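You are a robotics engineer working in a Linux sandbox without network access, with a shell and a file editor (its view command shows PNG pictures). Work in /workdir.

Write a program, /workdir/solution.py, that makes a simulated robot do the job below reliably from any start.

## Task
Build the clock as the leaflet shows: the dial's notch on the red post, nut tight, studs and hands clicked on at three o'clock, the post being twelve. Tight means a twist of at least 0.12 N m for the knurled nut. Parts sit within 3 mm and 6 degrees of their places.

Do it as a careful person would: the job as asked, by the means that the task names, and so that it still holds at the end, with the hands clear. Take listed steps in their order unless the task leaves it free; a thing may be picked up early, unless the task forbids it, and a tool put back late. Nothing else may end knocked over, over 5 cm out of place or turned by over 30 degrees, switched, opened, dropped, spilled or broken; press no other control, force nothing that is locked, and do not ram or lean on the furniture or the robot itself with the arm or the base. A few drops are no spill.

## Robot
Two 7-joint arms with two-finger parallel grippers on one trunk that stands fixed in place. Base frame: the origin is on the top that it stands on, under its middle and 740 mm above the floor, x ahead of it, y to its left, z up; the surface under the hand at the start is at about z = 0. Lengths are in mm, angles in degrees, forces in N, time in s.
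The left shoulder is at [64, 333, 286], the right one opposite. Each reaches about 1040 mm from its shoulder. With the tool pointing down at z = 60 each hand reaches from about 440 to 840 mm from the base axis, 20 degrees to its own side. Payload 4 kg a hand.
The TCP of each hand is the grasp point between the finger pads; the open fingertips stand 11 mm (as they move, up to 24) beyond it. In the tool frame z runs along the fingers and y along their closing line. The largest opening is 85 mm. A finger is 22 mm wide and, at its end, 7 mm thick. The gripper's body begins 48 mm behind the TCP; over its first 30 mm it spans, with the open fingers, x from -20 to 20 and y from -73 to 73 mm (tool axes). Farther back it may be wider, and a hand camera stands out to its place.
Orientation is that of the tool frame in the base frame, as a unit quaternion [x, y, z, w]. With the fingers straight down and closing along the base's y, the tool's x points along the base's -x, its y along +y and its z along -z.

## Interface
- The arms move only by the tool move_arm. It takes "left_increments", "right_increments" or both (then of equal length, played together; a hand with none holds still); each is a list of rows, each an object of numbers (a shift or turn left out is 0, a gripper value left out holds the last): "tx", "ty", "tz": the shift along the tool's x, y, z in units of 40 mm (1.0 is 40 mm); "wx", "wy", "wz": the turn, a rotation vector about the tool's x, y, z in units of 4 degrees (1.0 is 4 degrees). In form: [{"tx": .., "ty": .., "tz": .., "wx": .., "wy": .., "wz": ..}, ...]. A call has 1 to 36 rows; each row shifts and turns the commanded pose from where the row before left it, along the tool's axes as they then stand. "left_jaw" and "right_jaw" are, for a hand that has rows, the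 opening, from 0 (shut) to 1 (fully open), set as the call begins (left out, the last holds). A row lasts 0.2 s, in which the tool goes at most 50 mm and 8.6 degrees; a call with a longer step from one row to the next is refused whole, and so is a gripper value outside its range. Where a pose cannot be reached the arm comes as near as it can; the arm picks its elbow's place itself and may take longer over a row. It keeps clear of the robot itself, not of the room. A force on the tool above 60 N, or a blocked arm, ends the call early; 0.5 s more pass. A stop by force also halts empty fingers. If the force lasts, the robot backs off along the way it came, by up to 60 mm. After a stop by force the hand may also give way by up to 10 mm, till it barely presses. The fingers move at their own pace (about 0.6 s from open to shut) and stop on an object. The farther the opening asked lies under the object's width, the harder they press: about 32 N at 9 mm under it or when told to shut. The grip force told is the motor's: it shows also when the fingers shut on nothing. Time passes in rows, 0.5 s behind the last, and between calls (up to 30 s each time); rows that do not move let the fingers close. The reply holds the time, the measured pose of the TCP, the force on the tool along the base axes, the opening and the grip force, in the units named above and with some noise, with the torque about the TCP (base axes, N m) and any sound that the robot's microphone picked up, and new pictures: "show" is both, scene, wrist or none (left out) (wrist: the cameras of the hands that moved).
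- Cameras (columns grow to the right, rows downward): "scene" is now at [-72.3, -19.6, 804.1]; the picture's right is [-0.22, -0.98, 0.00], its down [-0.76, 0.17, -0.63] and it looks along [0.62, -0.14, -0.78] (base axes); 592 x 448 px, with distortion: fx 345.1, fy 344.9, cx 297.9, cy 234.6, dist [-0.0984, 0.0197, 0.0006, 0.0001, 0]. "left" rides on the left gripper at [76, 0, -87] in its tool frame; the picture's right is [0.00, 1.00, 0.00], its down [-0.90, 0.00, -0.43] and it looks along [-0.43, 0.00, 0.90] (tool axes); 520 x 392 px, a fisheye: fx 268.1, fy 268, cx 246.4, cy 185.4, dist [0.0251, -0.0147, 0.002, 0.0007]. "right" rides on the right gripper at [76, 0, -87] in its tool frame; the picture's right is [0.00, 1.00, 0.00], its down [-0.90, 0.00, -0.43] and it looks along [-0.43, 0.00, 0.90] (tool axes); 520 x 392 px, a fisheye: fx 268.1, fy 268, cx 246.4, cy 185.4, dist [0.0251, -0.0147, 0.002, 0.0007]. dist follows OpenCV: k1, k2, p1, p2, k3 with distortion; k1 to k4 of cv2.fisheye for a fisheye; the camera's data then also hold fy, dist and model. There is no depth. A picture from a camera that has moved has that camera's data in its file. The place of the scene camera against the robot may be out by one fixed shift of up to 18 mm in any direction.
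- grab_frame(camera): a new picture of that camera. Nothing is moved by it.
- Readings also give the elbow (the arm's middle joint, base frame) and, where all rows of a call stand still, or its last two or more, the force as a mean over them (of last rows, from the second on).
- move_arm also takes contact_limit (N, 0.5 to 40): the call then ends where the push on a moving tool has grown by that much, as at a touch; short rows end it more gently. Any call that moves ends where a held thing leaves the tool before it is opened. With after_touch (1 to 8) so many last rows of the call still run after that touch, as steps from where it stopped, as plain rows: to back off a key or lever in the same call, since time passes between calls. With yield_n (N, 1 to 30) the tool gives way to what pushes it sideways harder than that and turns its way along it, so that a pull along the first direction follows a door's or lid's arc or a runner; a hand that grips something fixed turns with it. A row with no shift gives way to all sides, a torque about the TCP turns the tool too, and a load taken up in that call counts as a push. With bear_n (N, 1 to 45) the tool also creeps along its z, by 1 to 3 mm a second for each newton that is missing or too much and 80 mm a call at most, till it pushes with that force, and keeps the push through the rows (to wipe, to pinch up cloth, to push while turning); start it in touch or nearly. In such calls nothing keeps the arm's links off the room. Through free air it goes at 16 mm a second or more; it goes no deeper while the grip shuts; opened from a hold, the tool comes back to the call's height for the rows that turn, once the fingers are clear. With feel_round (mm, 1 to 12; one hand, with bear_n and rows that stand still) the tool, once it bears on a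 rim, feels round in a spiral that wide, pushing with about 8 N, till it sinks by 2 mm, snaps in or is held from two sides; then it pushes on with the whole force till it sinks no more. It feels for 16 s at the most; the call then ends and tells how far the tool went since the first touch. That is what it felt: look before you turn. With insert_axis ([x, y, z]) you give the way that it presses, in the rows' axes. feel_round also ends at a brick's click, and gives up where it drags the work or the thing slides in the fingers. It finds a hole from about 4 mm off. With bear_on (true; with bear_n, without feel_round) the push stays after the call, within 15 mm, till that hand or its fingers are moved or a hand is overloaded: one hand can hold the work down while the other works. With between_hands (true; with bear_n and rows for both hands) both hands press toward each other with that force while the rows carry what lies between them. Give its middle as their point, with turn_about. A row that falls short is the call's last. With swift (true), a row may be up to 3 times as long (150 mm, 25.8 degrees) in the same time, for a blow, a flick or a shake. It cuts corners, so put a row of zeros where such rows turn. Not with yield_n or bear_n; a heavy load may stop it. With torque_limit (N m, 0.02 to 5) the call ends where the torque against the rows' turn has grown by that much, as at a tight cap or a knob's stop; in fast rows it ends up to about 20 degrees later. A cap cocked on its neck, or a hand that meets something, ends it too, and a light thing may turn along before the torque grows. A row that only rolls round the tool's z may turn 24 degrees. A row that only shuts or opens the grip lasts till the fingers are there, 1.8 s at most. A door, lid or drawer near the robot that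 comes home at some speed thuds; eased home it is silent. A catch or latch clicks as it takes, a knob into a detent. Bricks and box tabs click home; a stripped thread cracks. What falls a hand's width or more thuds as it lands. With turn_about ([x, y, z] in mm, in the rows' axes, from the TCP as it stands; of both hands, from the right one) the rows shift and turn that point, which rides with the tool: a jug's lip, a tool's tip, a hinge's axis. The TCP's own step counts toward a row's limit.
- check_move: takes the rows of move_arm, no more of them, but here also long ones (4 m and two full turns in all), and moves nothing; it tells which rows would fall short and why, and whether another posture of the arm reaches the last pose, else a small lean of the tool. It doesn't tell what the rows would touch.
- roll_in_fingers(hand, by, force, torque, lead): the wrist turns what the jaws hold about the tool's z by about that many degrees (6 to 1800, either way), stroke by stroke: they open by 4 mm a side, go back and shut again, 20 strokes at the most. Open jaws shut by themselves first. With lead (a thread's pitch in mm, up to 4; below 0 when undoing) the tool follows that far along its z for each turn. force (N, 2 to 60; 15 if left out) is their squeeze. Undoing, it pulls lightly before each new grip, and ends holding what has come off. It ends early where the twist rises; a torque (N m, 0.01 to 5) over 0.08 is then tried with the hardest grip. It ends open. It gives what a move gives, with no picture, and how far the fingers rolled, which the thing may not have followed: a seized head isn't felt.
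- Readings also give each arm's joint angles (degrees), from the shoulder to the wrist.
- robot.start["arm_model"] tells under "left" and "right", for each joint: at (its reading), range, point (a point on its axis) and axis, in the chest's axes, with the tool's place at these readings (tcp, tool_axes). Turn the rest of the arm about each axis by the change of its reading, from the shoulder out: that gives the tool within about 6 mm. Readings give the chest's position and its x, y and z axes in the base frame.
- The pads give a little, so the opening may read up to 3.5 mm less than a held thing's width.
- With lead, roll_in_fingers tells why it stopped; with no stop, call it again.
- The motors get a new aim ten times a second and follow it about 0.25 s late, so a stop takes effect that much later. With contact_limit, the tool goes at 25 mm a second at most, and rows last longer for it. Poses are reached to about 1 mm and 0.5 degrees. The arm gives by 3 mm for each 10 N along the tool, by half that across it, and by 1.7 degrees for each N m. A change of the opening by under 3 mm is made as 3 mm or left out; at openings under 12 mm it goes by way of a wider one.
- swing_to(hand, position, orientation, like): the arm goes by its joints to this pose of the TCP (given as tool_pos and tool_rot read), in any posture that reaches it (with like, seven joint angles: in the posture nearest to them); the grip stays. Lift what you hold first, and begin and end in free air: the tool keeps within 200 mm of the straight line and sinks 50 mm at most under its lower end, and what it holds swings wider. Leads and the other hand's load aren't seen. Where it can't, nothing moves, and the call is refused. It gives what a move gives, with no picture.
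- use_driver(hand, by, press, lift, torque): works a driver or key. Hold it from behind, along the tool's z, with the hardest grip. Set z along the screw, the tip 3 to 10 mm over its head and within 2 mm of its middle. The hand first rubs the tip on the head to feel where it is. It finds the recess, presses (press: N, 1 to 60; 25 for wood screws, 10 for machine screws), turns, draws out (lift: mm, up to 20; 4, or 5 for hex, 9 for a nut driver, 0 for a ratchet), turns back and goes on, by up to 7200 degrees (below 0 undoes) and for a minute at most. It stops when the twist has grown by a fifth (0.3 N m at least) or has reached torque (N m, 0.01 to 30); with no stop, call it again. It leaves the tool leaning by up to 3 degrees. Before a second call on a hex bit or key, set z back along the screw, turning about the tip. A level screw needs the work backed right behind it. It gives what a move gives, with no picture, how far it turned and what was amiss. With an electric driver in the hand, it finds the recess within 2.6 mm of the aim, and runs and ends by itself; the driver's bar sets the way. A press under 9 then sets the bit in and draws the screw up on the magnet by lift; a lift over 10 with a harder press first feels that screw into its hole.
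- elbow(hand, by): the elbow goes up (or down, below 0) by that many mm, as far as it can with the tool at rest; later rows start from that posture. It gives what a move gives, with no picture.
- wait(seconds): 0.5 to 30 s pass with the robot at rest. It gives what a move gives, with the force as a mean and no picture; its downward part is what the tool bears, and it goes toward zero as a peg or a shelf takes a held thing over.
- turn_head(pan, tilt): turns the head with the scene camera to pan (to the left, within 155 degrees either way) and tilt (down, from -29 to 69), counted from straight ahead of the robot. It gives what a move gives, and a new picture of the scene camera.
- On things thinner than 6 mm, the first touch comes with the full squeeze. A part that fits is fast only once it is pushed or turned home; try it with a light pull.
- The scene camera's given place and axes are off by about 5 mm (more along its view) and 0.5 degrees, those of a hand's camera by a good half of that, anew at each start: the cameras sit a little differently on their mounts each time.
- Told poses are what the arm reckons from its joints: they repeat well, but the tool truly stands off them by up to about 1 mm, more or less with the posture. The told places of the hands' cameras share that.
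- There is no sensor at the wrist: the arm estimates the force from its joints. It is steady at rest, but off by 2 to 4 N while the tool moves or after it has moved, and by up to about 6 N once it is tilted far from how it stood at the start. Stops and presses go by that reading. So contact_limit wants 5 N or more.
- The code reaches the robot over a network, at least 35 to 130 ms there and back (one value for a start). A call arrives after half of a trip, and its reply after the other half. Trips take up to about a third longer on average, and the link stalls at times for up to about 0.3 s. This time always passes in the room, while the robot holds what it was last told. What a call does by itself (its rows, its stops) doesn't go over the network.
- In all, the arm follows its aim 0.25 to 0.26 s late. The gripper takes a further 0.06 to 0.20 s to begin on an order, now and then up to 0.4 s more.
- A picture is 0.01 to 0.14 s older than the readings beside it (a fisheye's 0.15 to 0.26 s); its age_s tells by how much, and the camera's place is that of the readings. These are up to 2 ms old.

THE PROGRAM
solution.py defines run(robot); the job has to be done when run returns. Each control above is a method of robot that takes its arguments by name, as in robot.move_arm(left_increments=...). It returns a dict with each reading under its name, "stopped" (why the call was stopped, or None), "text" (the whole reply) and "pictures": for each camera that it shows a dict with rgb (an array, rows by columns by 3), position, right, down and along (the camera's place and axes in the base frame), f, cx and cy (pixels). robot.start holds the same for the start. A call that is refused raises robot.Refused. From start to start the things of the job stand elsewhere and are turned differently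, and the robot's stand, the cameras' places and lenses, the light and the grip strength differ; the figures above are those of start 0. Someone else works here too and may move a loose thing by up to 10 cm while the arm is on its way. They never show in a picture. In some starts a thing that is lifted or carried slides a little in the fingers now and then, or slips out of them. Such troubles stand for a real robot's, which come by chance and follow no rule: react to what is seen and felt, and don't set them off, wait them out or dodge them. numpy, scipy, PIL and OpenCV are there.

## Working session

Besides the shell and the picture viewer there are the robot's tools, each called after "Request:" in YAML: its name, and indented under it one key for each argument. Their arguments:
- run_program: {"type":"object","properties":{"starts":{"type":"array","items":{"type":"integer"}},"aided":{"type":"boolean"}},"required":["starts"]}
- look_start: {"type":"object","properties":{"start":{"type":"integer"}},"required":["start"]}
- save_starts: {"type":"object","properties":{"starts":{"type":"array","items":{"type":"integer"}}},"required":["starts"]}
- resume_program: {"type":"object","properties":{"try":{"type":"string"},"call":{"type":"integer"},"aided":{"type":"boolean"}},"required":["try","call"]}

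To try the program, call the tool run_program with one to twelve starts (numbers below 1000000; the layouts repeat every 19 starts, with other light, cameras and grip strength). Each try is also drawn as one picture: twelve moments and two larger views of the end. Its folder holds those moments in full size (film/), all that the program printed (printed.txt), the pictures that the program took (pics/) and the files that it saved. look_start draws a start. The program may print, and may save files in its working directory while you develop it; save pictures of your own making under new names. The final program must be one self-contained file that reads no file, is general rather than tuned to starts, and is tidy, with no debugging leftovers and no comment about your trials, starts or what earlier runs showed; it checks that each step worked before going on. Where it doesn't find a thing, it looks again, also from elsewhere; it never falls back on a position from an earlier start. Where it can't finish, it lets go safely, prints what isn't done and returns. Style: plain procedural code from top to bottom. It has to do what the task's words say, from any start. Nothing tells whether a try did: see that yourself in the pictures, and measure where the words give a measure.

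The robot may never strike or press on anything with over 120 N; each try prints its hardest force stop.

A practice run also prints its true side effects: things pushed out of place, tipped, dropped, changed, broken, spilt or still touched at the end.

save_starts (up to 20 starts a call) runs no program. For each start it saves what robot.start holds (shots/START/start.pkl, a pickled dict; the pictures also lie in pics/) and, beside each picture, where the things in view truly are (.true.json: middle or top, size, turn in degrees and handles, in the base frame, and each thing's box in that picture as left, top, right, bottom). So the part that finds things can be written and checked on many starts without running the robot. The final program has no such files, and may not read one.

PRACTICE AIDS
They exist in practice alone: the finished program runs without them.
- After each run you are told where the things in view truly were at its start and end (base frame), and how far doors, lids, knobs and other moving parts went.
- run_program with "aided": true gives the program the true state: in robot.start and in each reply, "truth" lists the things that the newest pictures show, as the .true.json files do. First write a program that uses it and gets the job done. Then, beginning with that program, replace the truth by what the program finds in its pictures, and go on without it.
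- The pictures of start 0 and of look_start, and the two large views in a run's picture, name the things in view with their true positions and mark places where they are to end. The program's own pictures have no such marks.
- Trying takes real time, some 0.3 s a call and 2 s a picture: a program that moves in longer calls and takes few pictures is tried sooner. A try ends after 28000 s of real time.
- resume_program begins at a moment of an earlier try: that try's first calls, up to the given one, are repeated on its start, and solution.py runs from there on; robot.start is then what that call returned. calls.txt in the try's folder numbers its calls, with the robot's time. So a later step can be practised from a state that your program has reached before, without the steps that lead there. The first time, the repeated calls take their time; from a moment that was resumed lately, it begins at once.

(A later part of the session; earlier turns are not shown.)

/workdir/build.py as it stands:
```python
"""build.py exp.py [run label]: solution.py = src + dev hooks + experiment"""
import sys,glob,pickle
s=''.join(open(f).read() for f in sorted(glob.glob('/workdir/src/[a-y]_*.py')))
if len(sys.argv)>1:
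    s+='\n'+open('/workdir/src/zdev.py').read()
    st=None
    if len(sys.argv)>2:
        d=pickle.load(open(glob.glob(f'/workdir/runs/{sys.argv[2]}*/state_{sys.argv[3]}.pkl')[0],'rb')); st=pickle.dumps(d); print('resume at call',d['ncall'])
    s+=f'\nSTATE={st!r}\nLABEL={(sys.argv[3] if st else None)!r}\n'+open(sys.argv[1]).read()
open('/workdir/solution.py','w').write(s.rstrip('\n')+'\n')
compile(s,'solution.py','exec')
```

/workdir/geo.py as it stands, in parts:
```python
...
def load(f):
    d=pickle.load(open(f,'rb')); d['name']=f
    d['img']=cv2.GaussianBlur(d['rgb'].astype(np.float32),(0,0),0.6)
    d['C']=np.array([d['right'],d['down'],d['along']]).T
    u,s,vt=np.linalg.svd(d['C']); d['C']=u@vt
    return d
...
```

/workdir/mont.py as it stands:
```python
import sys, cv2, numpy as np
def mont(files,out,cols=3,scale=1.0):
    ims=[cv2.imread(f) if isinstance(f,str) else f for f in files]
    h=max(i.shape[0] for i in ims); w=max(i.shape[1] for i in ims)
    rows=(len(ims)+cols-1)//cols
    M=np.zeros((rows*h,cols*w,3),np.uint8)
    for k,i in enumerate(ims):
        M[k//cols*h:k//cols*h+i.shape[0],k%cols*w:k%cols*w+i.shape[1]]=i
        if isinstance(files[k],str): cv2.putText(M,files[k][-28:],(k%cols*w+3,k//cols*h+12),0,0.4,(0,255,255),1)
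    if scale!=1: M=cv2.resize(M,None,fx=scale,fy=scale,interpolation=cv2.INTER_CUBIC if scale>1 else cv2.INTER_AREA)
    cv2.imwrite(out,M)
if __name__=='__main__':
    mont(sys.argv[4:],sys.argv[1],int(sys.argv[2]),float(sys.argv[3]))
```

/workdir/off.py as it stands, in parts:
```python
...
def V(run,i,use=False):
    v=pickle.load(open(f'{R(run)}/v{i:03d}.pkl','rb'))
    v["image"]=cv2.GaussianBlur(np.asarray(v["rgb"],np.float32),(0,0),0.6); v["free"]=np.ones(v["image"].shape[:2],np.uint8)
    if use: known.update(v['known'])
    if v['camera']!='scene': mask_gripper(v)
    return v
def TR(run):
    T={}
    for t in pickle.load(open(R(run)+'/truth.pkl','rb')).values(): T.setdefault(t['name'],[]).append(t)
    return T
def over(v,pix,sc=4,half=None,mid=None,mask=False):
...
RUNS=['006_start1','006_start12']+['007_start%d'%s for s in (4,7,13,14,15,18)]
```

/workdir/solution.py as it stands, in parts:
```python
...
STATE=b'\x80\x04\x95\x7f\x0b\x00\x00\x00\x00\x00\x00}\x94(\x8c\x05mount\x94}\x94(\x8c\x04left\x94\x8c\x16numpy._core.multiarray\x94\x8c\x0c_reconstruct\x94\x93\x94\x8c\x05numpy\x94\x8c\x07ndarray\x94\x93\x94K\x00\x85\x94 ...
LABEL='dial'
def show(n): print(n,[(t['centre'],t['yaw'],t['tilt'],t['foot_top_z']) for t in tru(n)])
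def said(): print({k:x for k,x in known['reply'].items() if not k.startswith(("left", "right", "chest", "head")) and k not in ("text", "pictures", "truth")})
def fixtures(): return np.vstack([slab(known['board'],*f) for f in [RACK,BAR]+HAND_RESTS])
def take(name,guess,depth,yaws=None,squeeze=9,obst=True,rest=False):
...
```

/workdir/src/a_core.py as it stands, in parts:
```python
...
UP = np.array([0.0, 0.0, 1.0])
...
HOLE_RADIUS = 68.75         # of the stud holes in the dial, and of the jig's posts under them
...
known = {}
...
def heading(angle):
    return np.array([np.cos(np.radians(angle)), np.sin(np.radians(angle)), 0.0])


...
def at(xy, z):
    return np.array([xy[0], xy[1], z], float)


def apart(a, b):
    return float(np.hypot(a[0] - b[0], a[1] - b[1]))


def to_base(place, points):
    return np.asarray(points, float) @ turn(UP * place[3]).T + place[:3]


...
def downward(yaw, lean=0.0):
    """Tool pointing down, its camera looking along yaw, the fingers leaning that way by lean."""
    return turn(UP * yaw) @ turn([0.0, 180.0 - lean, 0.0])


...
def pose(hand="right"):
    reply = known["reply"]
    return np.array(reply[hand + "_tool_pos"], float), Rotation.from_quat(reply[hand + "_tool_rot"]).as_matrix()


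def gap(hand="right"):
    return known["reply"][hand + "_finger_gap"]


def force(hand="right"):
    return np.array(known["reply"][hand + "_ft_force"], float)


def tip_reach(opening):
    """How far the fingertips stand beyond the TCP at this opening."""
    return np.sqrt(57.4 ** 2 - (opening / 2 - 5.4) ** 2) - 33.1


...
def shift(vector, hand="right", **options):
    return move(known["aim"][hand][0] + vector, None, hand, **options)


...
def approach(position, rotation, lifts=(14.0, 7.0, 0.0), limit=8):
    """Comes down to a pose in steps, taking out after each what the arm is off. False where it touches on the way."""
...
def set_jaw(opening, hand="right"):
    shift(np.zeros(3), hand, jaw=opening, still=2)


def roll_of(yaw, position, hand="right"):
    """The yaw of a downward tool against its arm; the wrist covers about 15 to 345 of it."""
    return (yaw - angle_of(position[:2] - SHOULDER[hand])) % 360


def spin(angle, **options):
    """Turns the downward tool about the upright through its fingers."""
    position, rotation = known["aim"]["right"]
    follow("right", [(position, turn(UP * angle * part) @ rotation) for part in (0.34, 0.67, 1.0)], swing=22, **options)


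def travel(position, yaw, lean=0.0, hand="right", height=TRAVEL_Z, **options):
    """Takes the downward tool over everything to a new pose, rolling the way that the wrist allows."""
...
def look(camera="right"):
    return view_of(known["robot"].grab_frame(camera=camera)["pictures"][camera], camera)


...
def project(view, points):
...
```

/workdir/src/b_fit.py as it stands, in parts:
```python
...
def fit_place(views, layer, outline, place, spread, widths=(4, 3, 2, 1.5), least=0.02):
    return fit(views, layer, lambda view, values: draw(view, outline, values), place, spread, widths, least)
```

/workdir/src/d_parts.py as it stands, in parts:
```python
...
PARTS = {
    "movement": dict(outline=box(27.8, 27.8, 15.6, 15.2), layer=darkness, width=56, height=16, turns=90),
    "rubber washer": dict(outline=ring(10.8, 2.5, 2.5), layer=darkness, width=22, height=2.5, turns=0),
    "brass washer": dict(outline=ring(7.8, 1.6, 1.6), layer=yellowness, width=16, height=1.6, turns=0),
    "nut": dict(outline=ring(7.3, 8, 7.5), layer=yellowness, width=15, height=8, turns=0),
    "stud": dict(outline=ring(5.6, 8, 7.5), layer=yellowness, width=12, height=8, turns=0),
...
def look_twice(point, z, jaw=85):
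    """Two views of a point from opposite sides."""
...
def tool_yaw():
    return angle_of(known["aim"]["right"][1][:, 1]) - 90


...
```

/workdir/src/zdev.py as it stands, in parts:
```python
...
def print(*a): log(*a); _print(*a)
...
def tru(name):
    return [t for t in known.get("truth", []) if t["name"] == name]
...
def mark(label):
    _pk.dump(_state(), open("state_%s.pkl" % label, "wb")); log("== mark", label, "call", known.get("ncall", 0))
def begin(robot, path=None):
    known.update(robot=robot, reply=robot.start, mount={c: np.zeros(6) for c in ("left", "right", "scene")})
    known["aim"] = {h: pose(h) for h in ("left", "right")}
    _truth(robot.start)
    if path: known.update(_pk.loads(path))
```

View /workdir/v/m.png

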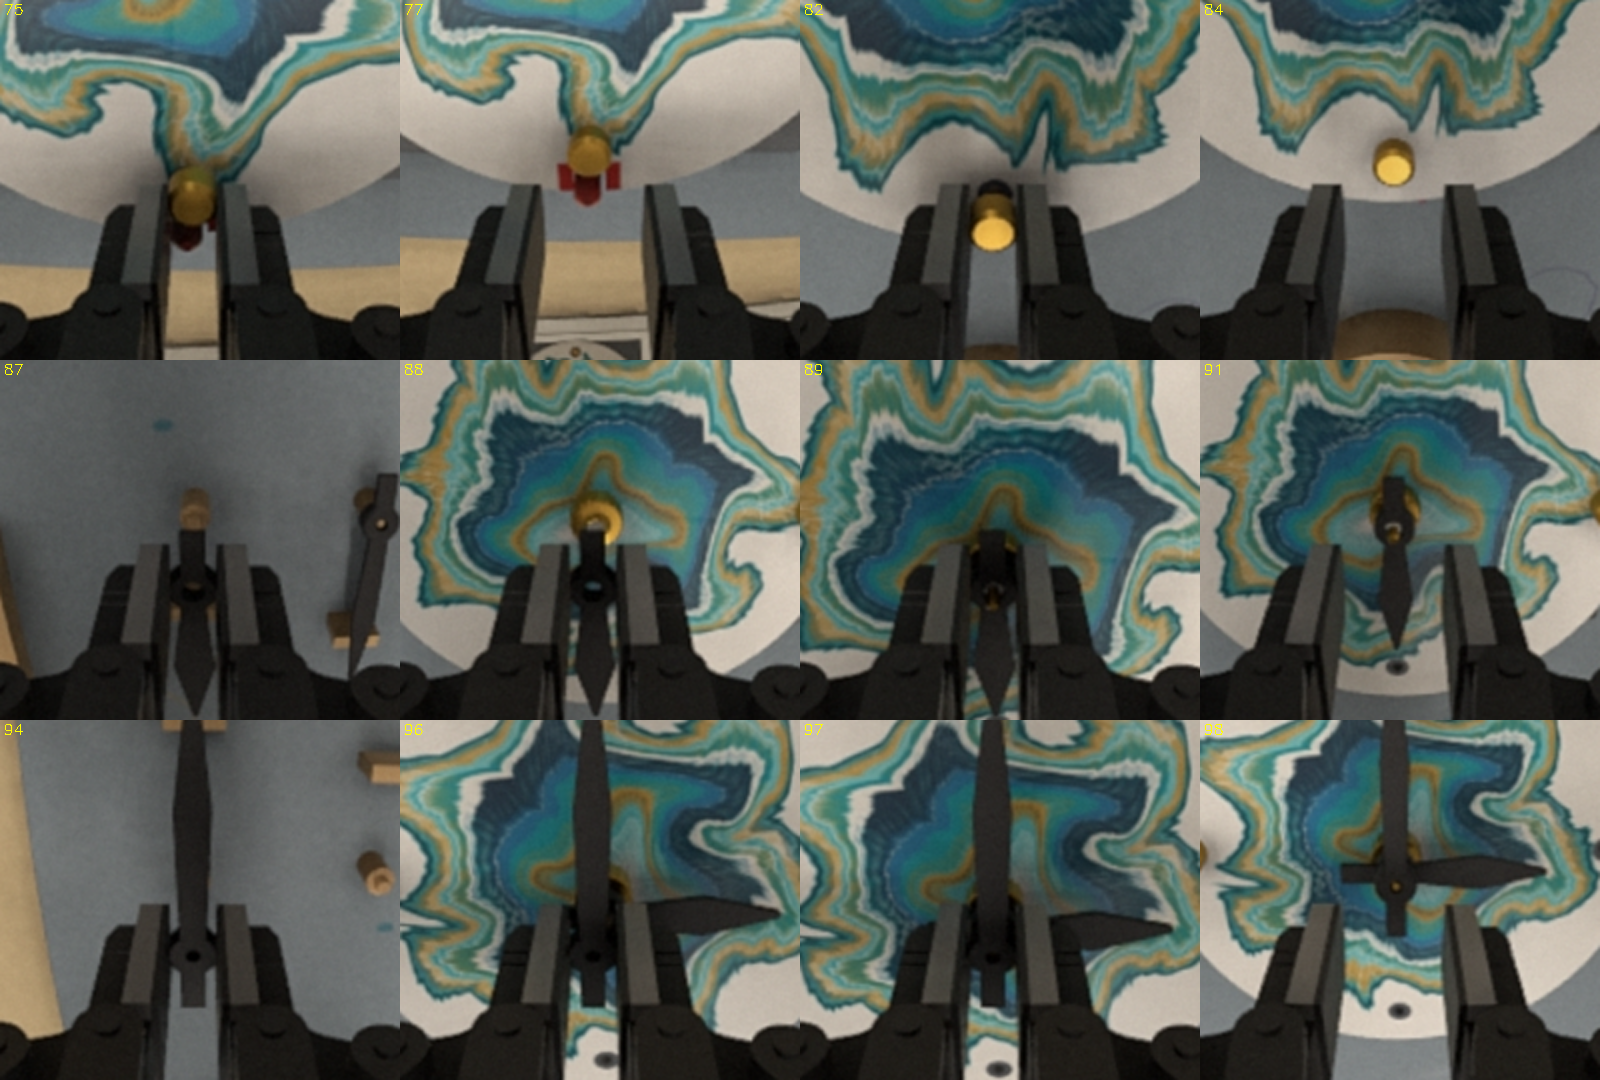

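```bash
cd /workdir; sed -n 1857,1881p runs/013*/texts.txt | grep -v "^left" | cut -c1-400
cat > e8.py <<'EOF'
def show(n): print(n,[(t['centre'],t['yaw'],t['tilt'],t['foot_top_z']) for t in tru(n)])
def said(): r=known['reply']; print('   z',r['right_tool_pos'],'F',r['right_ft_force'],r.get('right_mean force'),r.get('heard'),(r['stopped'] or '')[:60])
def take(name,guess,tips,yaw,squeeze=9):
    views=look_twice(guess,85); p,q=fit_place(views,darkness,PARTS[name]['outline'],guess,[3,3,0,5],(5,3,2,2)); w=12
    print(name,p,q); yaw=p[3]+yaw
    spin(roll_of(yaw,p)-roll_of(tool_yaw(),p),jaw=22); R=downward(yaw)
    ok=approach(at(p,tips+tip_reach(12)),R,(16,9,0))
    t,Q=pose(); held=(p[:3]-t)@Q; held[1]=0
    set_jaw(max(w-squeeze,0))
    shift(UP*30,step=10,still=2); look()
    print('held',ok,held,gap(),known['reply']['right_grip_force']); return held,p[3]-yaw
def run(robot):
    begin(robot,STATE)
    J=known['jig']; S=known['shaft']; B=known['board']; print(J,S)
    for n,z,way in (('hour hand',72.5,J[3]-90),('minute hand',78.5,J[3])):
        held,dy=take(n,np.r_[to_base(B,[190,61 if n[0]=='h' else 116,18]),B[3]],19.5,0)
        yaw=way-dy; R=downward(yaw); goal=at(S,z)-R@held
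        print(travel(goal+UP*25,yaw,still=2)); look()
        print(approach(goal+UP*2,R,(18,12,0),6),'seat',pose()[0]-goal); look(); said(); mark(n[:4]+'0')
        for i in range(12):
            shift(-UP*1,still=3); said()
            if force()[2]>32: break
        look(); show(n)
        shift(UP*(pose()[0][2]-known['aim']['right'][0][2]),still=2); said()
        set_jaw(24); shift(UP*30,still=2); look(); show(n); mark(n[:4])
EOF
python build.py e8.py 013 studs
```

```text
[234] t: 511.4
right_tool_pos: [586.4, -325.2, 97.8]
right_tool_rot: [0.921, -0.389, 0.009, -0.003]
right_ft_force: [2.3, 0.5, 1.0]
right_mean force: [1.39, 0.04, 9.05]
right_ft_torque: [-0.1, 0.12, 0.0]
right_finger_gap: 12.0
right_grip_force: 29.0
right_joint angles: [34.8, 55.8, 65.6, 89.4, -53.8, 69.5, -5.2]
right_elbow: [354.0, -137.0, 518.0]
right joints allow a turn about the tool's z of: [180.0, -270.0]
the right tool went since the first touch: [-2.1, -0.5, 0.0]
chest position: [0.0, 0.1, 285.9]
chest axes: [[1.0, 0.0, 0.0], [0.0, 1.0, 0.0], [0.0, 0.0, 1.0]]
head pan, tilt: [-12.5, 50.8]
stopped in row 4 (right hand): it sank and bears again, or is held from two sides; the commanded pose is now the measured one
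resume at call 216
```

Request:
resume_program:
  try: "013_start0"
  call: 216
  aided: true

```text
start 0: the program ran to its end; ended at 569 s after 68 calls; force stops 0; side effects: none; picture: runs/014_start0/film.png
truly, at the start (base frame, mm): clock jig middle [583.0, -328.0, 38.0], turned 134.0 degrees; clock movement middle [527.0, -117.0, 30.0], turned -41.0 degrees; rubber washer middle [498.0, -69.0, 17.0], turned 134.0 degrees; poured dial middle [744.0, -485.0, 39.0], turned 99.0 degrees; brass washer middle [464.0, -33.0, 17.0], turned 134.0 degrees; knurled nut middle [523.0, -193.0, 10.0], turned 104.0 degrees; hour stud middle [431.0, -137.0, 13.0], turned -152.0 degrees; hour stud middle [543.0, -53.0, 13.0], turned 35.0 degrees; hour stud middle [491.0, -30.0, 13.0], turned 170.0 degrees; hour stud middle [474.0, 3.0, 13.0], turned 62.0 degrees; hour hand middle [417.0, -204.0, 21.0], turned 134.0 degrees; minute hand middle [371.0, -236.0, 21.0], turned 44.0 degrees; leaflet middle [471.0, -609.0, 133.0], turned 138.0 degrees; clock work board middle [603.0, -309.0, 18.0], turned 134.0 degrees
truly, at the end (base frame, mm): clock jig middle [583.0, -328.0, 38.0], turned 134.0 degrees; clock movement middle [588.0, -324.0, 60.0], turned -46.0 degrees; poured dial middle [588.0, -323.0, 58.0], turned 135.0 degrees; brass washer middle [465.0, -34.0, 17.0], turned 136.0 degrees; knurled nut middle [588.0, -324.0, 65.0], turned -90.0 degrees; hour stud middle [539.0, -372.0, 64.0], turned -141.0 degrees; hour stud middle [636.0, -372.0, 62.0], turned -91.0 degrees; hour stud middle [491.0, -30.0, 13.0], turned 170.0 degrees; hour stud middle [474.0, 4.0, 13.0], turned 62.0 degrees; hour hand middle [578.0, -314.0, 76.0],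 turned 136.0 degrees; minute hand middle [570.0, -340.0, 80.0], turned 131.0 degrees; clock work board middle [604.0, -309.0, 18.0], turned 134.0 degrees; leaflet middle [471.0, -609.0, 133.0], turned 138.0 degrees
topped in row 5 (right hand): the force on the tool changed
   z [588.7, -325.6, 103.3] F [1.0, 0.0, 3.3] [1.01, -0.04, 3.15] None 
   z [588.7, -325.6, 103.3] F [0.4, 0.1, 5.1] [0.37, 0.06, 5.16] None 
   z [588.7, -325.6, 103.3] F [-0.2, 0.1, 7.0] [-0.19, 0.14, 7.03] None 
   z [588.7, -325.6, 103.2] F [-0.7, 0.1, 8.8] [-0.73, 0.2, 8.8] None 
   z [588.8, -325.6, 103.2] F [-1.4, 0.2, 10.6] [-1.33, 0.27, 10.66] None 
   z [588.8, -325.6, 103.2] F [-1.9, 0.3, 12.5] [-1.94, 0.31, 12.52] None 
   z [588.9, -325.6, 103.2] F [-2.5, 0.4, 14.3] [-2.53, 0.38, 14.35] None 
   z [588.9, -325.6, 103.2] F [-3.1, 0.4, 16.1] [-3.08, 0.45, 16.16] None 
   z [589.0, -325.6, 103.2] F [-3.6, 0.6, 17.9] [-3.62, 0.57, 17.98] None 
   z [589.0, -325.6, 103.2] F [-4.1, 0.6, 19.7] [-4.23, 0.67, 19.83] None 
   z [589.1, -325.6, 103.1] F [-4.7, 0.8, 21.5] [-4.81, 0.75, 21.64] None 
   z [589.0, -325.7, 103.0] F [-3.2, 0.6, 22.9] [-3.26, 0.65, 22.99] None 
hour hand [([578.0, -315.0, 81.0], 134.0, 2, [77.0, 85.0])]
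   z [588.1, -325.4, 102.8] F [2.1, 0.0, 0.7] [2.3, 0.06, 1.13] None 
hour hand [([577.0, -314.0, 76.0], 136.0, 0, [73.0, 78.0])]
minute hand [ 388.82 -253.75   17.86  134.1 ] 0.6929824561403509
held True [ 0.11  0.   26.14] 12.0 28.7
True
False seat [ 0.03 -0.11  5.76]
   z [588.3, -324.9, 110.4] F [1.2, -0.6, 0.8] None None stopped in row 5 (right hand): the force on the tool changed
   z [588.3, -324.9, 110.4] F [0.7, -0.7, 2.8] [0.67, -0.62, 2.67] None 
   z [588.3, -324.9, 110.4] F [0.1, -0.6, 4.5] [0.03, -0.64, 4.58] None 
   z [588.4, -324.9, 110.4] F [-0.5, -0.6, 6.3] [-0.56, -0.66, 6.31] None 
   z [588.4, -324.9, 110.4] F [-1.1, -0.7, 8.0] [-1.18, -0.68, 8.0] None 
   z [588.5, -324.9, 110.4] F [-1.8, -0.7, 9.8] [-1.79, -0.69, 9.73] None 
   z [588.6, -324.9, 110.4] F [-2.4, -0.7, 11.3] [-2.43, -0.71, 11.45] None 
   z [588.7, -324.9, 110.4] F [-3.0, -0.7, 13.0] [-3.04, -0.71, 13.08] None 
   z [588.7, -324.9, 110.4] F [-2.3, -0.9, 14.2] [-2.39, -0.91, 14.18] None 
   z [588.7, -324.9, 110.4] F [-3.0, -0.9, 15.9] [-2.94, -0.89, 15.93] None 
   z [588.8, -324.9, 110.4] F [-3.5, -0.9, 17.6] [-3.54, -0.91, 17.57] None 
   z [589.0, -324.8, 110.3] F [-4.1, -0.9, 19.2] [-4.07, -0.96, 19.19] None 
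   z [589.1, -324.8, 110.2] F [-4.8, -0.8, 21.0] [-4.8, -0.92, 21.01] None 
minute hand [([571.0, -342.0, 87.0], 135.0, 1, [84.0, 90.0])]
   z [588.0, -324.5, 110.1] F [1.4, -0.2, 0.5] [1.5, -0.22, 0.75] None 
minute hand [([570.0, -340.0, 80.0], 131.0, 5, [74.0, 87.0])]
```

```bash
cd /workdir; grep -h "joints allow" runs/*/texts.txt | sort | uniq -c | sort -rn | head; python -c "
import pickle
s=pickle.load(open('shots/0/start.pkl','rb'))
for j in s['arm_model']['right']['joints'] if 'joints' in s['arm_model']['right'] else [s['arm_model']['right']]: print(j)
print([k for k in s])
"; cat kin.py | head -60
```

```text
     66 right joints allow a turn about the tool's z of: [170.0, -270.0]
     23 right joints allow a turn about the tool's z of: [180.0, -260.0]
     17 right joints allow a turn about the tool's z of: [270.0, -170.0]
     13 right joints allow a turn about the tool's z of: [160.0, -290.0]
     12 right joints allow a turn about the tool's z of: [180.0, -300.0]
      9 right joints allow a turn about the tool's z of: [80.0, -360.0]
      9 right joints allow a turn about the tool's z of: [70.0, -280.0]
      9 right joints allow a turn about the tool's z of: [280.0, -180.0]
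      8 right joints allow a turn about the tool's z of: [230.0, -220.0]
      7 right joints allow a turn about the tool's z of: [90.0, -360.0]
{'at': [-16.03, 27.38, 25.09, 83.27, -11.85, 71.93, -137.63], 'range': [[-175.0, 175.0], [-126.0, 126.0], [-175.0, 175.0], [2.0, 145.0], [-175.0, 175.0], [-117.0, 117.0], [-175.0, 175.0]], 'point': [[60.0, -330.0, -128.3], [58.5, -335.2, 0.0], [149.7, -368.0, 186.8], [246.6, -389.8, 372.4], [397.1, -518.4, 306.6], [471.7, -586.1, 273.8], [471.9, -586.0, 106.4]], 'axis': [[0.0, 0.0, 1.0], [0.2762, 0.9611, 0.0], [-0.442, 0.127, -0.888], [0.612, 0.7664, -0.195], [-0.703, 0.6402, 0.3096], [0.6734, 0.7393, 0.0003], [-0.0006, 0.0002, 1.0]], 'slides': [False, False, False, False, False, False, False], 'tcp': [472.0, -586.0, -35.7], 'tool_axes': [[-1.0, -0.0008, -0.0006], [-0.0008, 1.0, -0.0002], [0.0006, -0.0002, -1.0]]}
['stopped', 'text', 't', 'left_tool_pos', 'left_tool_rot', 'left_ft_force', 'left_ft_torque', 'left_finger_gap', 'left_grip_force', 'left_joint angles', 'left_elbow', 'right_tool_pos', 'right_tool_rot', 'right_ft_force', 'right_ft_torque', 'right_finger_gap', 'right_grip_force', 'right_joint angles', 'right_elbow', 'chest position', 'chest axes', 'head pan, tilt', 'pictures', 'arm_model']
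import numpy as np, pickle, json, glob
from scipy.spatial.transform import Rotation as Rot
def fk(M,q,chest=(0,0,285.9)):
    R=np.eye(3); t=np.array(chest,float); P=[];A=[]
    for p,a,d in zip(M['point'],M['axis'],np.radians(np.array(q)-M['at'])):
        p=np.array(p);a=np.array(a)/np.linalg.norm(a); P.append(R@p+t); A.append(R@a)
        K=np.array([[0,-a[2],a[1]],[a[2],0,-a[0]],[-a[1],a[0],0]]); Q=np.eye(3)+np.sin(d)*K+(1-np.cos(d))*K@K
        t=t+R@(p-Q@p); R=R@Q
    return R@M['tcp']+t,R@np.array(M['tool_axes']).T,np.array(P),np.array(A)
def ik(M,p,R,q,n=60,margin=3):
    q=np.array(q,float); lo,hi=np.array(M['range']).T
    for i in range(n):
        t,Q,P,A=fk(M,q)
        e=np.r_[p-t,200*Rot.from_matrix(R@Q.T).as_rotvec()]
        if np.linalg.norm(e)<0.5: return q,True
        J=np.r_[np.cross(A,t-P).T,200*A.T]
        d=np.degrees(J.T@np.linalg.solve(J@J.T+100*np.eye(6),e))
        q=np.clip(q+d*min(1,20/np.abs(d).max()),lo+margin,hi-margin)
    return q,False
def truth(s):
    d={}
    for f in glob.glob(f'shots/{s}/pics/*.true.json'):
        for t in json.load(open(f))['things']: d[t['name']]=t
    return d
def pinch(az,tilt,side):
    """tool pointing inward from azimuth az, tilt below the horizon, camera to one side"""
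    a,t=np.radians([az,tilt]); z=np.array([-np.cos(a)*np.cos(t),-np.sin(a)*np.cos(t),-np.sin(t)])
    x=side*np.array([-np.sin(a),np.cos(a),0]); return np.c_[x,np.cross(z,x),z]
```

```bash
cd /workdir; cat > e9.py <<'EOF'
def show(n): print(n,[(t['centre'],t['yaw'],t['tilt'],t['foot_top_z']) for t in tru(n)])
def said(): r=known['reply']; print('   z',r['right_tool_pos'],'F',r['right_ft_force'],r.get('heard'),(r['stopped'] or '')[:60])
def take(name,guess,tips,yaw,squeeze=9):
    views=look_twice(guess,85); p,q=fit_place(views,darkness,PARTS[name]['outline'],guess,[3,3,0,5],(5,3,2,2)); w=12
    print(name,p,q); yaw=p[3]+yaw
    spin(roll_of(yaw,p)-roll_of(tool_yaw(),p),jaw=22); R=downward(yaw)
    ok=approach(at(p,tips+tip_reach(12)),R,(16,9,0))
    t,Q=pose(); held=(p[:3]-t)@Q; held[1]=0
    set_jaw(max(w-squeeze,0))
    shift(UP*30,step=10,still=2); look()
    print('held',ok,held,gap(),known['reply']['right_grip_force']); return held,p[3]-yaw
def push():
    for i in range(12):
        r=shift(-UP*2,still=2); said()
        if force()[2]>32 or r.get('heard'): break
    shift(UP*(pose()[0][2]-known['aim']['right'][0][2]),still=2); said()
def run(robot):
    begin(robot,STATE)
    J=known['jig']; S=known['shaft']; B=known['board']; print(J,S)
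    approach(at(S,74.5+24.2),None,(14,7,0)); set_jaw(0); look(); said(); push()
    set_jaw(24); shift(UP*30,still=2); look(); show('hour hand'); mark('hour')
    n,z,way=('minute hand',78.5,J[3])
    held,dy=take(n,np.r_[to_base(B,[190,116,18]),B[3]],19.5,0)
    yaw=way-dy; R=downward(yaw); goal=at(S,z)-R@held
    print(travel(goal+UP*25,yaw,still=2)); look()
    print(approach(goal+UP*2,R,(18,12,0),6),'seat',pose()[0]-goal); look(); said(); mark(n[:4]+'0')
    r=shift(np.zeros(3),still=3,bear_n=10,feel_round=3); said(); known['aim']['right']=pose(); look(); show(n)
    push()
    set_jaw(24); shift(UP*30,still=2); look(); show(n); mark(n[:4])
    hole=at(S,0)+HOLE_RADIUS*heading(J[3]); travel(at(hole,110),J[3]+90,still=2,jaw=0); look()
    approach(at(hole,71+24.2),None,(10,0)); push(); shift(UP*30,still=2); look(); show('hour stud')
EOF
python build.py e9.py 014 hour
```

```text
resume at call 250
```

Request:
resume_program:
  try: "014_start0"
  call: 250
  aided: true

```text
start 0: the program ran to its end; ended at 605 s after 65 calls; force stops 0; side effects: none; picture: runs/015_start0/film.png
truly, at the start (base frame, mm): clock jig middle [583.0, -328.0, 38.0], turned 134.0 degrees; clock movement middle [527.0, -117.0, 30.0], turned -41.0 degrees; rubber washer middle [498.0, -69.0, 17.0], turned 134.0 degrees; poured dial middle [744.0, -485.0, 39.0], turned 99.0 degrees; brass washer middle [464.0, -33.0, 17.0], turned 134.0 degrees; knurled nut middle [523.0, -193.0, 10.0], turned 104.0 degrees; hour stud middle [431.0, -137.0, 13.0], turned -152.0 degrees; hour stud middle [543.0, -53.0, 13.0], turned 35.0 degrees; hour stud middle [491.0, -30.0, 13.0], turned 170.0 degrees; hour stud middle [474.0, 3.0, 13.0], turned 62.0 degrees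; hour hand middle [417.0, -204.0, 21.0], turned 134.0 degrees; minute hand middle [371.0, -236.0, 21.0], turned 44.0 degrees; leaflet middle [471.0, -609.0, 133.0], turned 138.0 degrees; clock work board middle [603.0, -309.0, 18.0], turned 134.0 degrees
truly, at the end (base frame, mm): clock jig middle [584.0, -328.0, 38.0], turned 134.0 degrees; poured dial middle [587.0, -323.0, 58.0], turned 135.0 degrees; knurled nut middle [587.0, -324.0, 65.0], turned -90.0 degrees; hour stud middle [538.0, -372.0, 62.0], turned -141.0 degrees; hour stud middle [636.0, -372.0, 62.0], turned -91.0 degrees; hour hand middle [577.0, -314.0, 74.0], turned 136.0 degrees; minute hand middle [570.0, -341.0, 81.0], turned 135.0 degrees; clock work board middle [604.0, -309.0, 18.0], turned 134.0 degrees; leaflet middle [471.0, -609.0, 133.0], turned 138.0 degrees
[ 587.86 -325.03    0.   -135.84] [ 588.35 -324.72   34.94 -135.45]
   z [588.4, -324.3, 98.4] F [-0.2, -0.7, 1.0] None 
   z [588.5, -324.3, 98.3] F [-0.3, -0.6, 3.5] None 
   z [588.5, -324.3, 98.3] F [-1.6, -0.5, 7.2] None 
   z [588.5, -324.3, 98.2] F [-2.7, -0.3, 11.0] None 
   z [588.6, -324.3, 98.2] F [-4.0, -0.1, 14.6] None 
   z [588.6, -324.3, 98.1] F [-5.1, 0.1, 18.2] None 
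   z [588.7, -324.3, 98.0] F [-6.3, 0.2, 21.7] None 
   z [588.1, -324.4, 97.3] F [-7.0, -0.1, 23.9] snap 
   z [588.1, -324.4, 97.4] F [-0.1, -1.1, 1.6] None 
hour hand [([577.0, -314.0, 74.0], 135.0, 0, [72.0, 77.0])]
minute hand [ 388.87 -253.82   17.86  134.15] 0.6929824561403509
held True [ 0.2   0.   25.94] 12.0 28.5
True
False seat [-0.4  -0.04  5.86]
   z [587.8, -324.9, 110.3] F [-0.1, -1.4, 1.2] None stopped in row 5 (right hand): the force on the tool changed
   z [588.2, -322.4, 103.9] F [0.8, -1.3, 0.7] snap stopped in row 4 (right hand): it sank and bears again, or i
minute hand [([571.0, -340.0, 81.0], 135.0, 0, [78.0, 84.0])]
   z [588.2, -322.4, 103.9] F [-0.5, -1.1, 4.0] None 
   z [588.3, -322.4, 103.9] F [-1.8, -1.2, 7.6] None 
   z [588.3, -322.4, 103.9] F [-3.1, -1.2, 11.0] None 
   z [588.3, -322.4, 103.9] F [-4.4, -1.2, 14.5] None 
   z [588.4, -322.4, 103.9] F [-5.7, -1.1, 17.9] None 
   z [588.4, -322.5, 103.8] F [-7.0, -1.1, 21.4] None 
   z [588.6, -322.4, 103.4] F [-8.1, -1.1, 24.0] None 
   z [589.0, -322.2, 101.9] F [-8.1, -0.8, 24.1] None 
   z [589.0, -322.1, 101.4] F [-7.8, -1.2, 26.7] None 
   z [589.0, -322.1, 101.4] F [-9.0, -0.2, 31.0] None 
   z [589.1, -322.1, 101.3] F [-9.7, -0.2, 32.7] None 
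   z [588.5, -322.7, 101.3] F [0.7, -0.3, 0.7] None 
minute hand [([570.0, -341.0, 81.0], 135.0, 0, [78.0, 84.0])]
   z [539.6, -373.0, 96.9] F [0.1, 0.1, 8.3] None 
   z [539.7, -373.2, 95.9] F [-0.1, 0.3, 9.3] None 
   z [539.9, -373.2, 94.8] F [-0.5, 0.1, 11.3] None 
   z [539.9, -373.1, 94.2] F [-1.5, -0.2, 14.2] None 
   z [540.0, -373.2, 94.1] F [-2.6, -0.1, 17.1] None 
   z [540.1, -373.2, 93.9] F [-3.8, 0.0, 20.9] None 
   z [540.2, -373.2, 93.7] F [-5.0, 0.0, 24.6] None 
   z [540.2, -373.1, 92.9] F [-4.2, 0.1, 26.5] snap 
   z [540.0, -373.3, 97.1] F [-0.5, -0.2, 7.6] None 
hour stud [([538.0, -372.0, 62.0], -141.0, 0, [56.0, 69.0]), ([636.0, -372.0, 62.0], -91.0, 0, [56.0, 69.0])]
```

```bash
cd /workdir; cat runs/015*/printed.txt | cut -c1-200
```

```text
[ 587.86 -325.03    0.   -135.84] [ 588.35 -324.72   34.94 -135.45]
   z [588.4, -324.3, 98.4] F [-0.2, -0.7, 1.0] None 
   z [588.5, -324.3, 98.3] F [-0.3, -0.6, 3.5] None 
   z [588.5, -324.3, 98.3] F [-1.6, -0.5, 7.2] None 
   z [588.5, -324.3, 98.2] F [-2.7, -0.3, 11.0] None 
   z [588.6, -324.3, 98.2] F [-4.0, -0.1, 14.6] None 
   z [588.6, -324.3, 98.1] F [-5.1, 0.1, 18.2] None 
   z [588.7, -324.3, 98.0] F [-6.3, 0.2, 21.7] None 
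   z [588.1, -324.4, 97.3] F [-7.0, -0.1, 23.9] snap 
   z [588.1, -324.4, 97.4] F [-0.1, -1.1, 1.6] None 
hour hand [([577.0, -314.0, 74.0], 135.0, 0, [72.0, 77.0])]
minute hand [ 388.87 -253.82   17.86  134.15] 0.6929824561403509
held True [ 0.2   0.   25.94] 12.0 28.5
True
False seat [-0.4  -0.04  5.86]
   z [587.8, -324.9, 110.3] F [-0.1, -1.4, 1.2] None stopped in row 5 (right hand): the force on the tool changed
   z [588.2, -322.4, 103.9] F [0.8, -1.3, 0.7] snap stopped in row 4 (right hand): it sank and bears again, or i
minute hand [([571.0, -340.0, 81.0], 135.0, 0, [78.0, 84.0])]
   z [588.2, -322.4, 103.9] F [-0.5, -1.1, 4.0] None 
   z [588.3, -322.4, 103.9] F [-1.8, -1.2, 7.6] None 
   z [588.3, -322.4, 103.9] F [-3.1, -1.2, 11.0] None 
   z [588.3, -322.4, 103.9] F [-4.4, -1.2, 14.5] None 
   z [588.4, -322.4, 103.9] F [-5.7, -1.1, 17.9] None 
   z [588.4, -322.5, 103.8] F [-7.0, -1.1, 21.4] None 
   z [588.6, -322.4, 103.4] F [-8.1, -1.1, 24.0] None 
   z [589.0, -322.2, 101.9] F [-8.1, -0.8, 24.1] None 
   z [589.0, -322.1, 101.4] F [-7.8, -1.2, 26.7] None 
   z [589.0, -322.1, 101.4] F [-9.0, -0.2, 31.0] None 
   z [589.1, -322.1, 101.3] F [-9.7, -0.2, 32.7] None 
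   z [588.5, -322.7, 101.3] F [0.7, -0.3, 0.7] None 
minute hand [([570.0, -341.0, 81.0], 135.0, 0, [78.0, 84.0])]
   z [539.6, -373.0, 96.9] F [0.1, 0.1, 8.3] None 
   z [539.7, -373.2, 95.9] F [-0.1, 0.3, 9.3] None 
   z [539.9, -373.2, 94.8] F [-0.5, 0.1, 11.3] None 
   z [539.9, -373.1, 94.2] F [-1.5, -0.2, 14.2] None 
   z [540.0, -373.2, 94.1] F [-2.6, -0.1, 17.1] None 
   z [540.1, -373.2, 93.9] F [-3.8, 0.0, 20.9] None 
   z [540.2, -373.2, 93.7] F [-5.0, 0.0, 24.6] None 
   z [540.2, -373.1, 92.9] F [-4.2, 0.1, 26.5] snap 
   z [540.0, -373.3, 97.1] F [-0.5, -0.2, 7.6] None 
hour stud [([538.0, -372.0, 62.0], -141.0, 0, [56.0, 69.0]), ([636.0, -372.0, 62.0], -91.0, 0, [56.0, 69.0])]
```

```bash
cd /workdir; tail -32 runs/015*/log.txt | cut -c1-220 | head -14; ls runs/015*/v*.pkl | tail -5; python - <<'EOF'
from off import *
import os
fs=sorted(glob.glob('runs/015*/v*.pkl'))
ids=[int(f[-7:-4]) for f in fs][-2:]
L=[cv2.resize(V('015*',i)['rgb'][:,:,::-1],None,fx=1.5,fy=1.5) for i in ids]
for r,i in (('006_start1',4),('006_start1',5)):
    v=V(r,i); m=pickle.load(open('mounts.pkl','rb'))
    L.append(cv2.resize(v['rgb'][:,:,::-1],None,fx=1.5,fy=1.5))
mont(L,'v/m.png',2)
print(m[list(m)[0]] if isinstance(m,dict) else m[0])
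EOF
```

```text
   [297] t584 {right: 3} p[588.5, -322.7, 101.3] e[ 0.3 -0.3  0. ] F[0.7, -0.3, 0.7] g12.0  
   z [588.5, -322.7, 101.3] F [0.7, -0.3, 0.7] None 
   [298] t586 {right: 3, right_jaw: 0.28} p[588.5, -322.7, 101.2] e[ 0.3 -0.3 -0.1] F[0.8, -0.4, 0.4] g23.9  
   [299] t587 {right: 3} p[588.4, -322.8, 130.8] e[ 0.2 -0.4 -0.5] F[0.2, 0.3, 1.1] g23.9  
   [300] pic 100 right ['run', '<module>']
minute hand [([570.0, -341.0, 81.0], 135.0, 0, [78.0, 84.0])]
== mark minu call 300
   [301] t591 {right: 16, right_jaw: 0.0} p[538.9, -373.1, 109.9] e[-0.1 -0.5 -0.1] F[1.1, -0.5, -0.1] g0.0  
   [302] pic 101 right ['run', '<module>']
   [303] t592 {right: 1} p[539.4, -373.2, 105.6] e[ 0.4 -0.6  0.4] F[0.8, -0.6, 1.7] g0.0  
   [304] t593 {right: 5, cl: 8} p[539.4, -373.1, 98.2] e[ 0.6 -0.9  3.3] F[0.7, 0.0, 7.0] g0.0  
   [305] t594 {right: 3} p[539.6, -373.0, 96.9] e[ 0.8 -0.8  4. ] F[0.1, 0.1, 8.3] g0.0  
   z [539.6, -373.0, 96.9] F [0.1, 0.1, 8.3] None 
   [306] t596 {right: 3} p[539.7, -373.2, 95.9] e[ 0.9 -1.   5. ] F[-0.1, 0.3, 9.3] g0.0  
runs/015_start0/v098.pkl
runs/015_start0/v099.pkl
runs/015_start0/v100.pkl
runs/015_start0/v101.pkl
runs/015_start0/v102.pkl
[ 2.02  2.57 -5.91 -0.35 -0.23 -0.03]
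```

View /workdir/v/m.png

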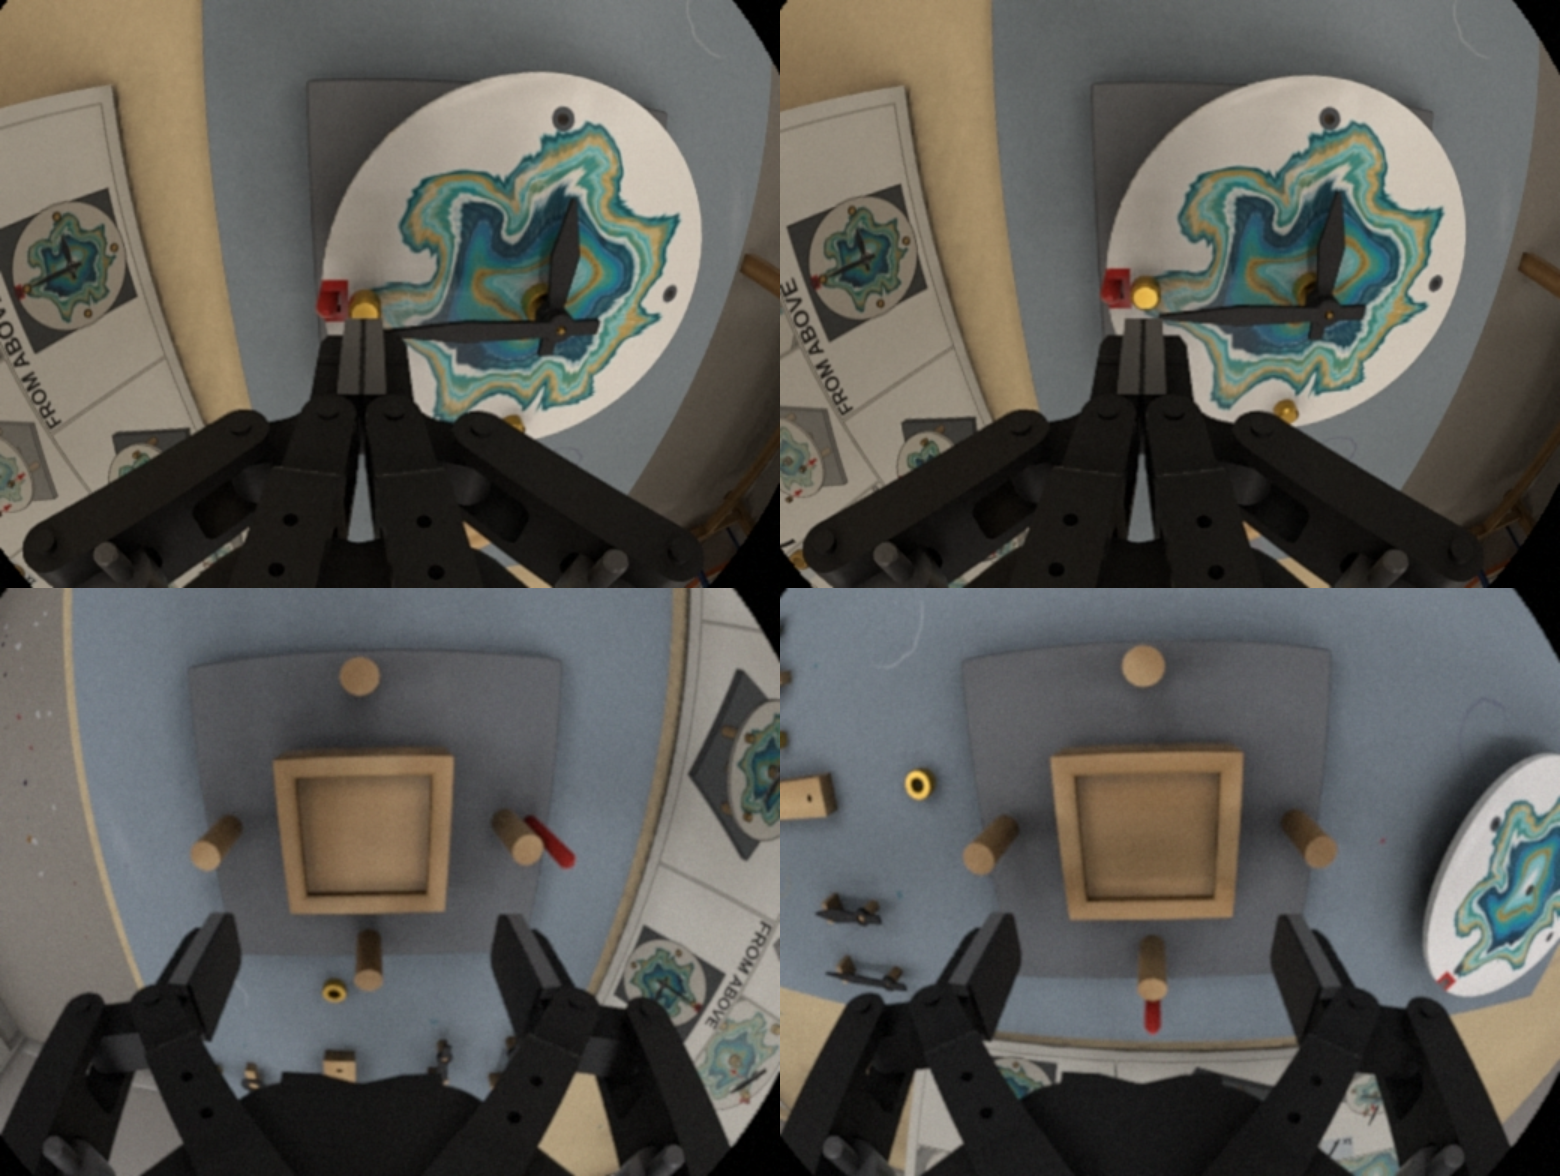

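```bash
cd /workdir; cat e3.py | head -60; cat m5.py | head -50; python - <<'EOF'
from off import *
M=pickle.load(open('mounts.pkl','rb')); print(type(M), list(M)[:9])
T=TR(RUNS[0])
for k,v in T.items():
    for t in v: print(k,{a:b for a,b in t.items() if a not in('name','box')})
EOF
```

```text
def run(robot):
    begin(robot,STATE)
    p,R=known['aim']['right']; p=p.copy()
    def rep(tag): 
        print(tag,np.round(pose()[0]-p,1),np.round(known['aim']['right'][0]-p,1),np.round(turn_vector(pose()[1]@R.T),2),known['reply']['right_joint angles'])
    for i in range(4):
        move(p+UP*10); move(p,step=12); rep('fast')
    for i in range(3):
        move(p+UP*10); move(p,step=2); rep('slow')
    for i in range(10):
        shift([0,0.3*(1 if i<5 else -1),0]); rep('y')
    for i in range(10):
        shift([0.3*(1 if i<5 else -1),0,0]); rep('x')
    for k in range(3):
        move(p+[3*np.cos(k*2),3*np.sin(k*2),5])
        follow('right',[(p+(1.5-0.12*i)*heading(60*i),R) for i in range(12)]+[(p,R)]); rep('spiral')
    for i in range(6):
        shift([0,0,-1.5]); rep('z')
    command('wait',seconds=4); rep('wait')
from m4 import *
a=[top(A['hh1'],(417,-204),23,45,12,134,10),top(A['mh1'],(371,-236),23,45,12,134,10),top(A['rub1'],(481,-51),18,45,14,134,10),top(A['rack1'],(449,-121),18,90,24,134,5)]
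def sidep(v,c,yaw,z0,z1,r,sc=10):
    t=np.array([np.cos(np.radians(yaw)),np.sin(np.radians(yaw))])
    Sx,Z=np.meshgrid(np.arange(-r,r,1/sc),np.arange(z1,z0,-1/sc))
    P=np.stack([c[0]+Sx*t[0],c[1]+Sx*t[1],Z],-1); uv=proj(v,P,cal).astype(np.float32)
    im=cv2.remap(v['rgb'][:,:,::-1].copy(),uv[...,0],uv[...,1],cv2.INTER_CUBIC); im=(255*(im/255.)**0.6).astype(np.uint8)
    for zz in range(int(z0),int(z1)):
        y=int((z1-zz)*sc); cv2.line(im,(0,y),(14 if zz%5==0 else 6,y),(0,255,0),1)
        if zz%5==0: cv2.putText(im,str(zz),(16,y+4),0,.4,(0,255,0),1)
    return im
a+=[sidep(A['h225'],(417,-204),134,2,30,45),sidep(A['h225'],(371,-236),134,2,30,45)]
c=np.array([744,-485])+76*np.array([np.cos(np.radians(189)),np.sin(np.radians(189))])
a+=[top(A['dial1'],c,42,45,14,189,10),top(A['dial1'],(744,-485),42,45,14,189,10)]
mont(a,'v/a.png',2)
def dial(x):
    L=[circle((0,0,42),x[9],60),circle((0,0,42),x[10],24)]
    for a in np.arange(4)*np.pi/2: L+=[circle((x[11]*np.cos(a),x[11]*np.sin(a),42),x[12],16)]
    return place(cat(L),*x[6:9])
vs=[A[n] for n in('dial0','dial1','d0','d1')]
for v in vs: v['ymax']=225
x,e=bundle2([(v,dial) for v in vs],np.r_[cal,744,-485,99,85,4.5,68,4],(4,3,2,1.5),free=np.r_[np.zeros(6),np.ones(7)]>0)
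print(x.round(2));print(e.round(2))
<class 'dict'> ['006_start1', '006_start12', '007_start4', '007_start7', '007_start13', '007_start14', '007_start15', '007_start18']
clock jig {'centre': [617.0, -343.0, 38.0], 'size': [164.0, 176.0, 63.0], 'yaw': 137.0, 'tilt': 0, 'foot_top_z': [6.0, 69.0]}
clock movement {'centre': [368.0, -83.0, 30.0], 'size': [56.0, 56.0, 48.0], 'yaw': -152.0, 'tilt': 0, 'foot_top_z': [6.0, 55.0]}
rubber washer {'centre': [521.0, -108.0, 17.0], 'size': [22.0, 22.0, 2.0], 'yaw': 135.0, 'tilt': 0, 'foot_top_z': [16.0, 18.0]}
poured dial {'centre': [773.0, -521.0, 39.0], 'size': [170.0, 170.0, 6.0], 'yaw': 100.0, 'tilt': 0, 'foot_top_z': [36.0, 42.0]}
brass washer {'centre': [486.0, -72.0, 17.0], 'size': [16.0, 16.0, 2.0], 'yaw': 135.0, 'tilt': 0, 'foot_top_z': [16.0, 18.0]}
knurled nut {'centre': [551.0, -241.0, 10.0], 'size': [16.0, 16.0, 8.0], 'yaw': -134.0, 'tilt': 0, 'foot_top_z': [6.0, 14.0]}
hour stud {'centre': [552.0, -92.0, 13.0], 'size': [12.0, 12.0, 13.0], 'yaw': -133.0, 'tilt': 0, 'foot_top_z': [6.0, 19.0]}
hour stud {'centre': [498.0, -137.0, 13.0], 'size': [12.0, 12.0, 13.0], 'yaw': -16.0, 'tilt': 180, 'foot_top_z': [6.0, 19.0]}
hour stud {'centre': [404.0, -145.0, 13.0], 'size': [12.0, 12.0, 13.0], 'yaw': 29.0, 'tilt': 0, 'foot_top_z': [6.0, 19.0]}
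hour stud {'centre': [392.0, -8.0, 7.0], 'size': [12.0, 12.0, 13.0], 'yaw': -125.0, 'tilt': 180, 'foot_top_z': [0.0, 13.0]}
hour hand {'centre': [442.0, -245.0, 21.0], 'size': [61.0, 12.0, 6.0], 'yaw': 135.0, 'tilt': 0, 'foot_top_z': [18.0, 24.0]}
minute hand {'centre': [396.0, -277.0, 21.0], 'size': [12.0, 80.0, 6.0], 'yaw': 45.0, 'tilt': 0, 'foot_top_z': [18.0, 24.0]}
leaflet {'centre': [446.0, -555.0, 133.0], 'size': [420.0, 193.0, 265.0], 'yaw': 135.0, 'tilt': 0, 'foot_top_z': [0.0, 265.0]}
clock work board {'centre': [629.0, -346.0, 18.0], 'size': [760.0, 335.0, 36.0], 'yaw': 135.0, 'tilt': 0, 'foot_top_z': [0.0, 36.0]}
```

```bash
cd /workdir; cat > s1.py <<'EOF'
from off import *
M=pickle.load(open('mounts.pkl','rb'))
L=[]
for r in RUNS:
    known['mount']['right']=M[r]; T=TR(r)
    things=T['brass washer']+T['knurled nut']+T['hour stud']
    for i in range(12,22):
        v=V(r,i); p=v['tool'][0]
        t=min(things,key=lambda t:apart(t['centre'],p))
        pix=project(v,np.array([t['centre']]))
        im=over(v,np.zeros((0,2)),3,26,pix[0]); cv2.putText(im,f"{r[9:]}:{i} t{t['tilt']} z{t['foot_top_z'][0]:.0f} h{p[2]:.0f}",(2,12),0,0.42,(0,255,255),1); L.append(im)
mont(L,'v/m.png',10)
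EOF
python s1.py
```

```text
(no output)
```

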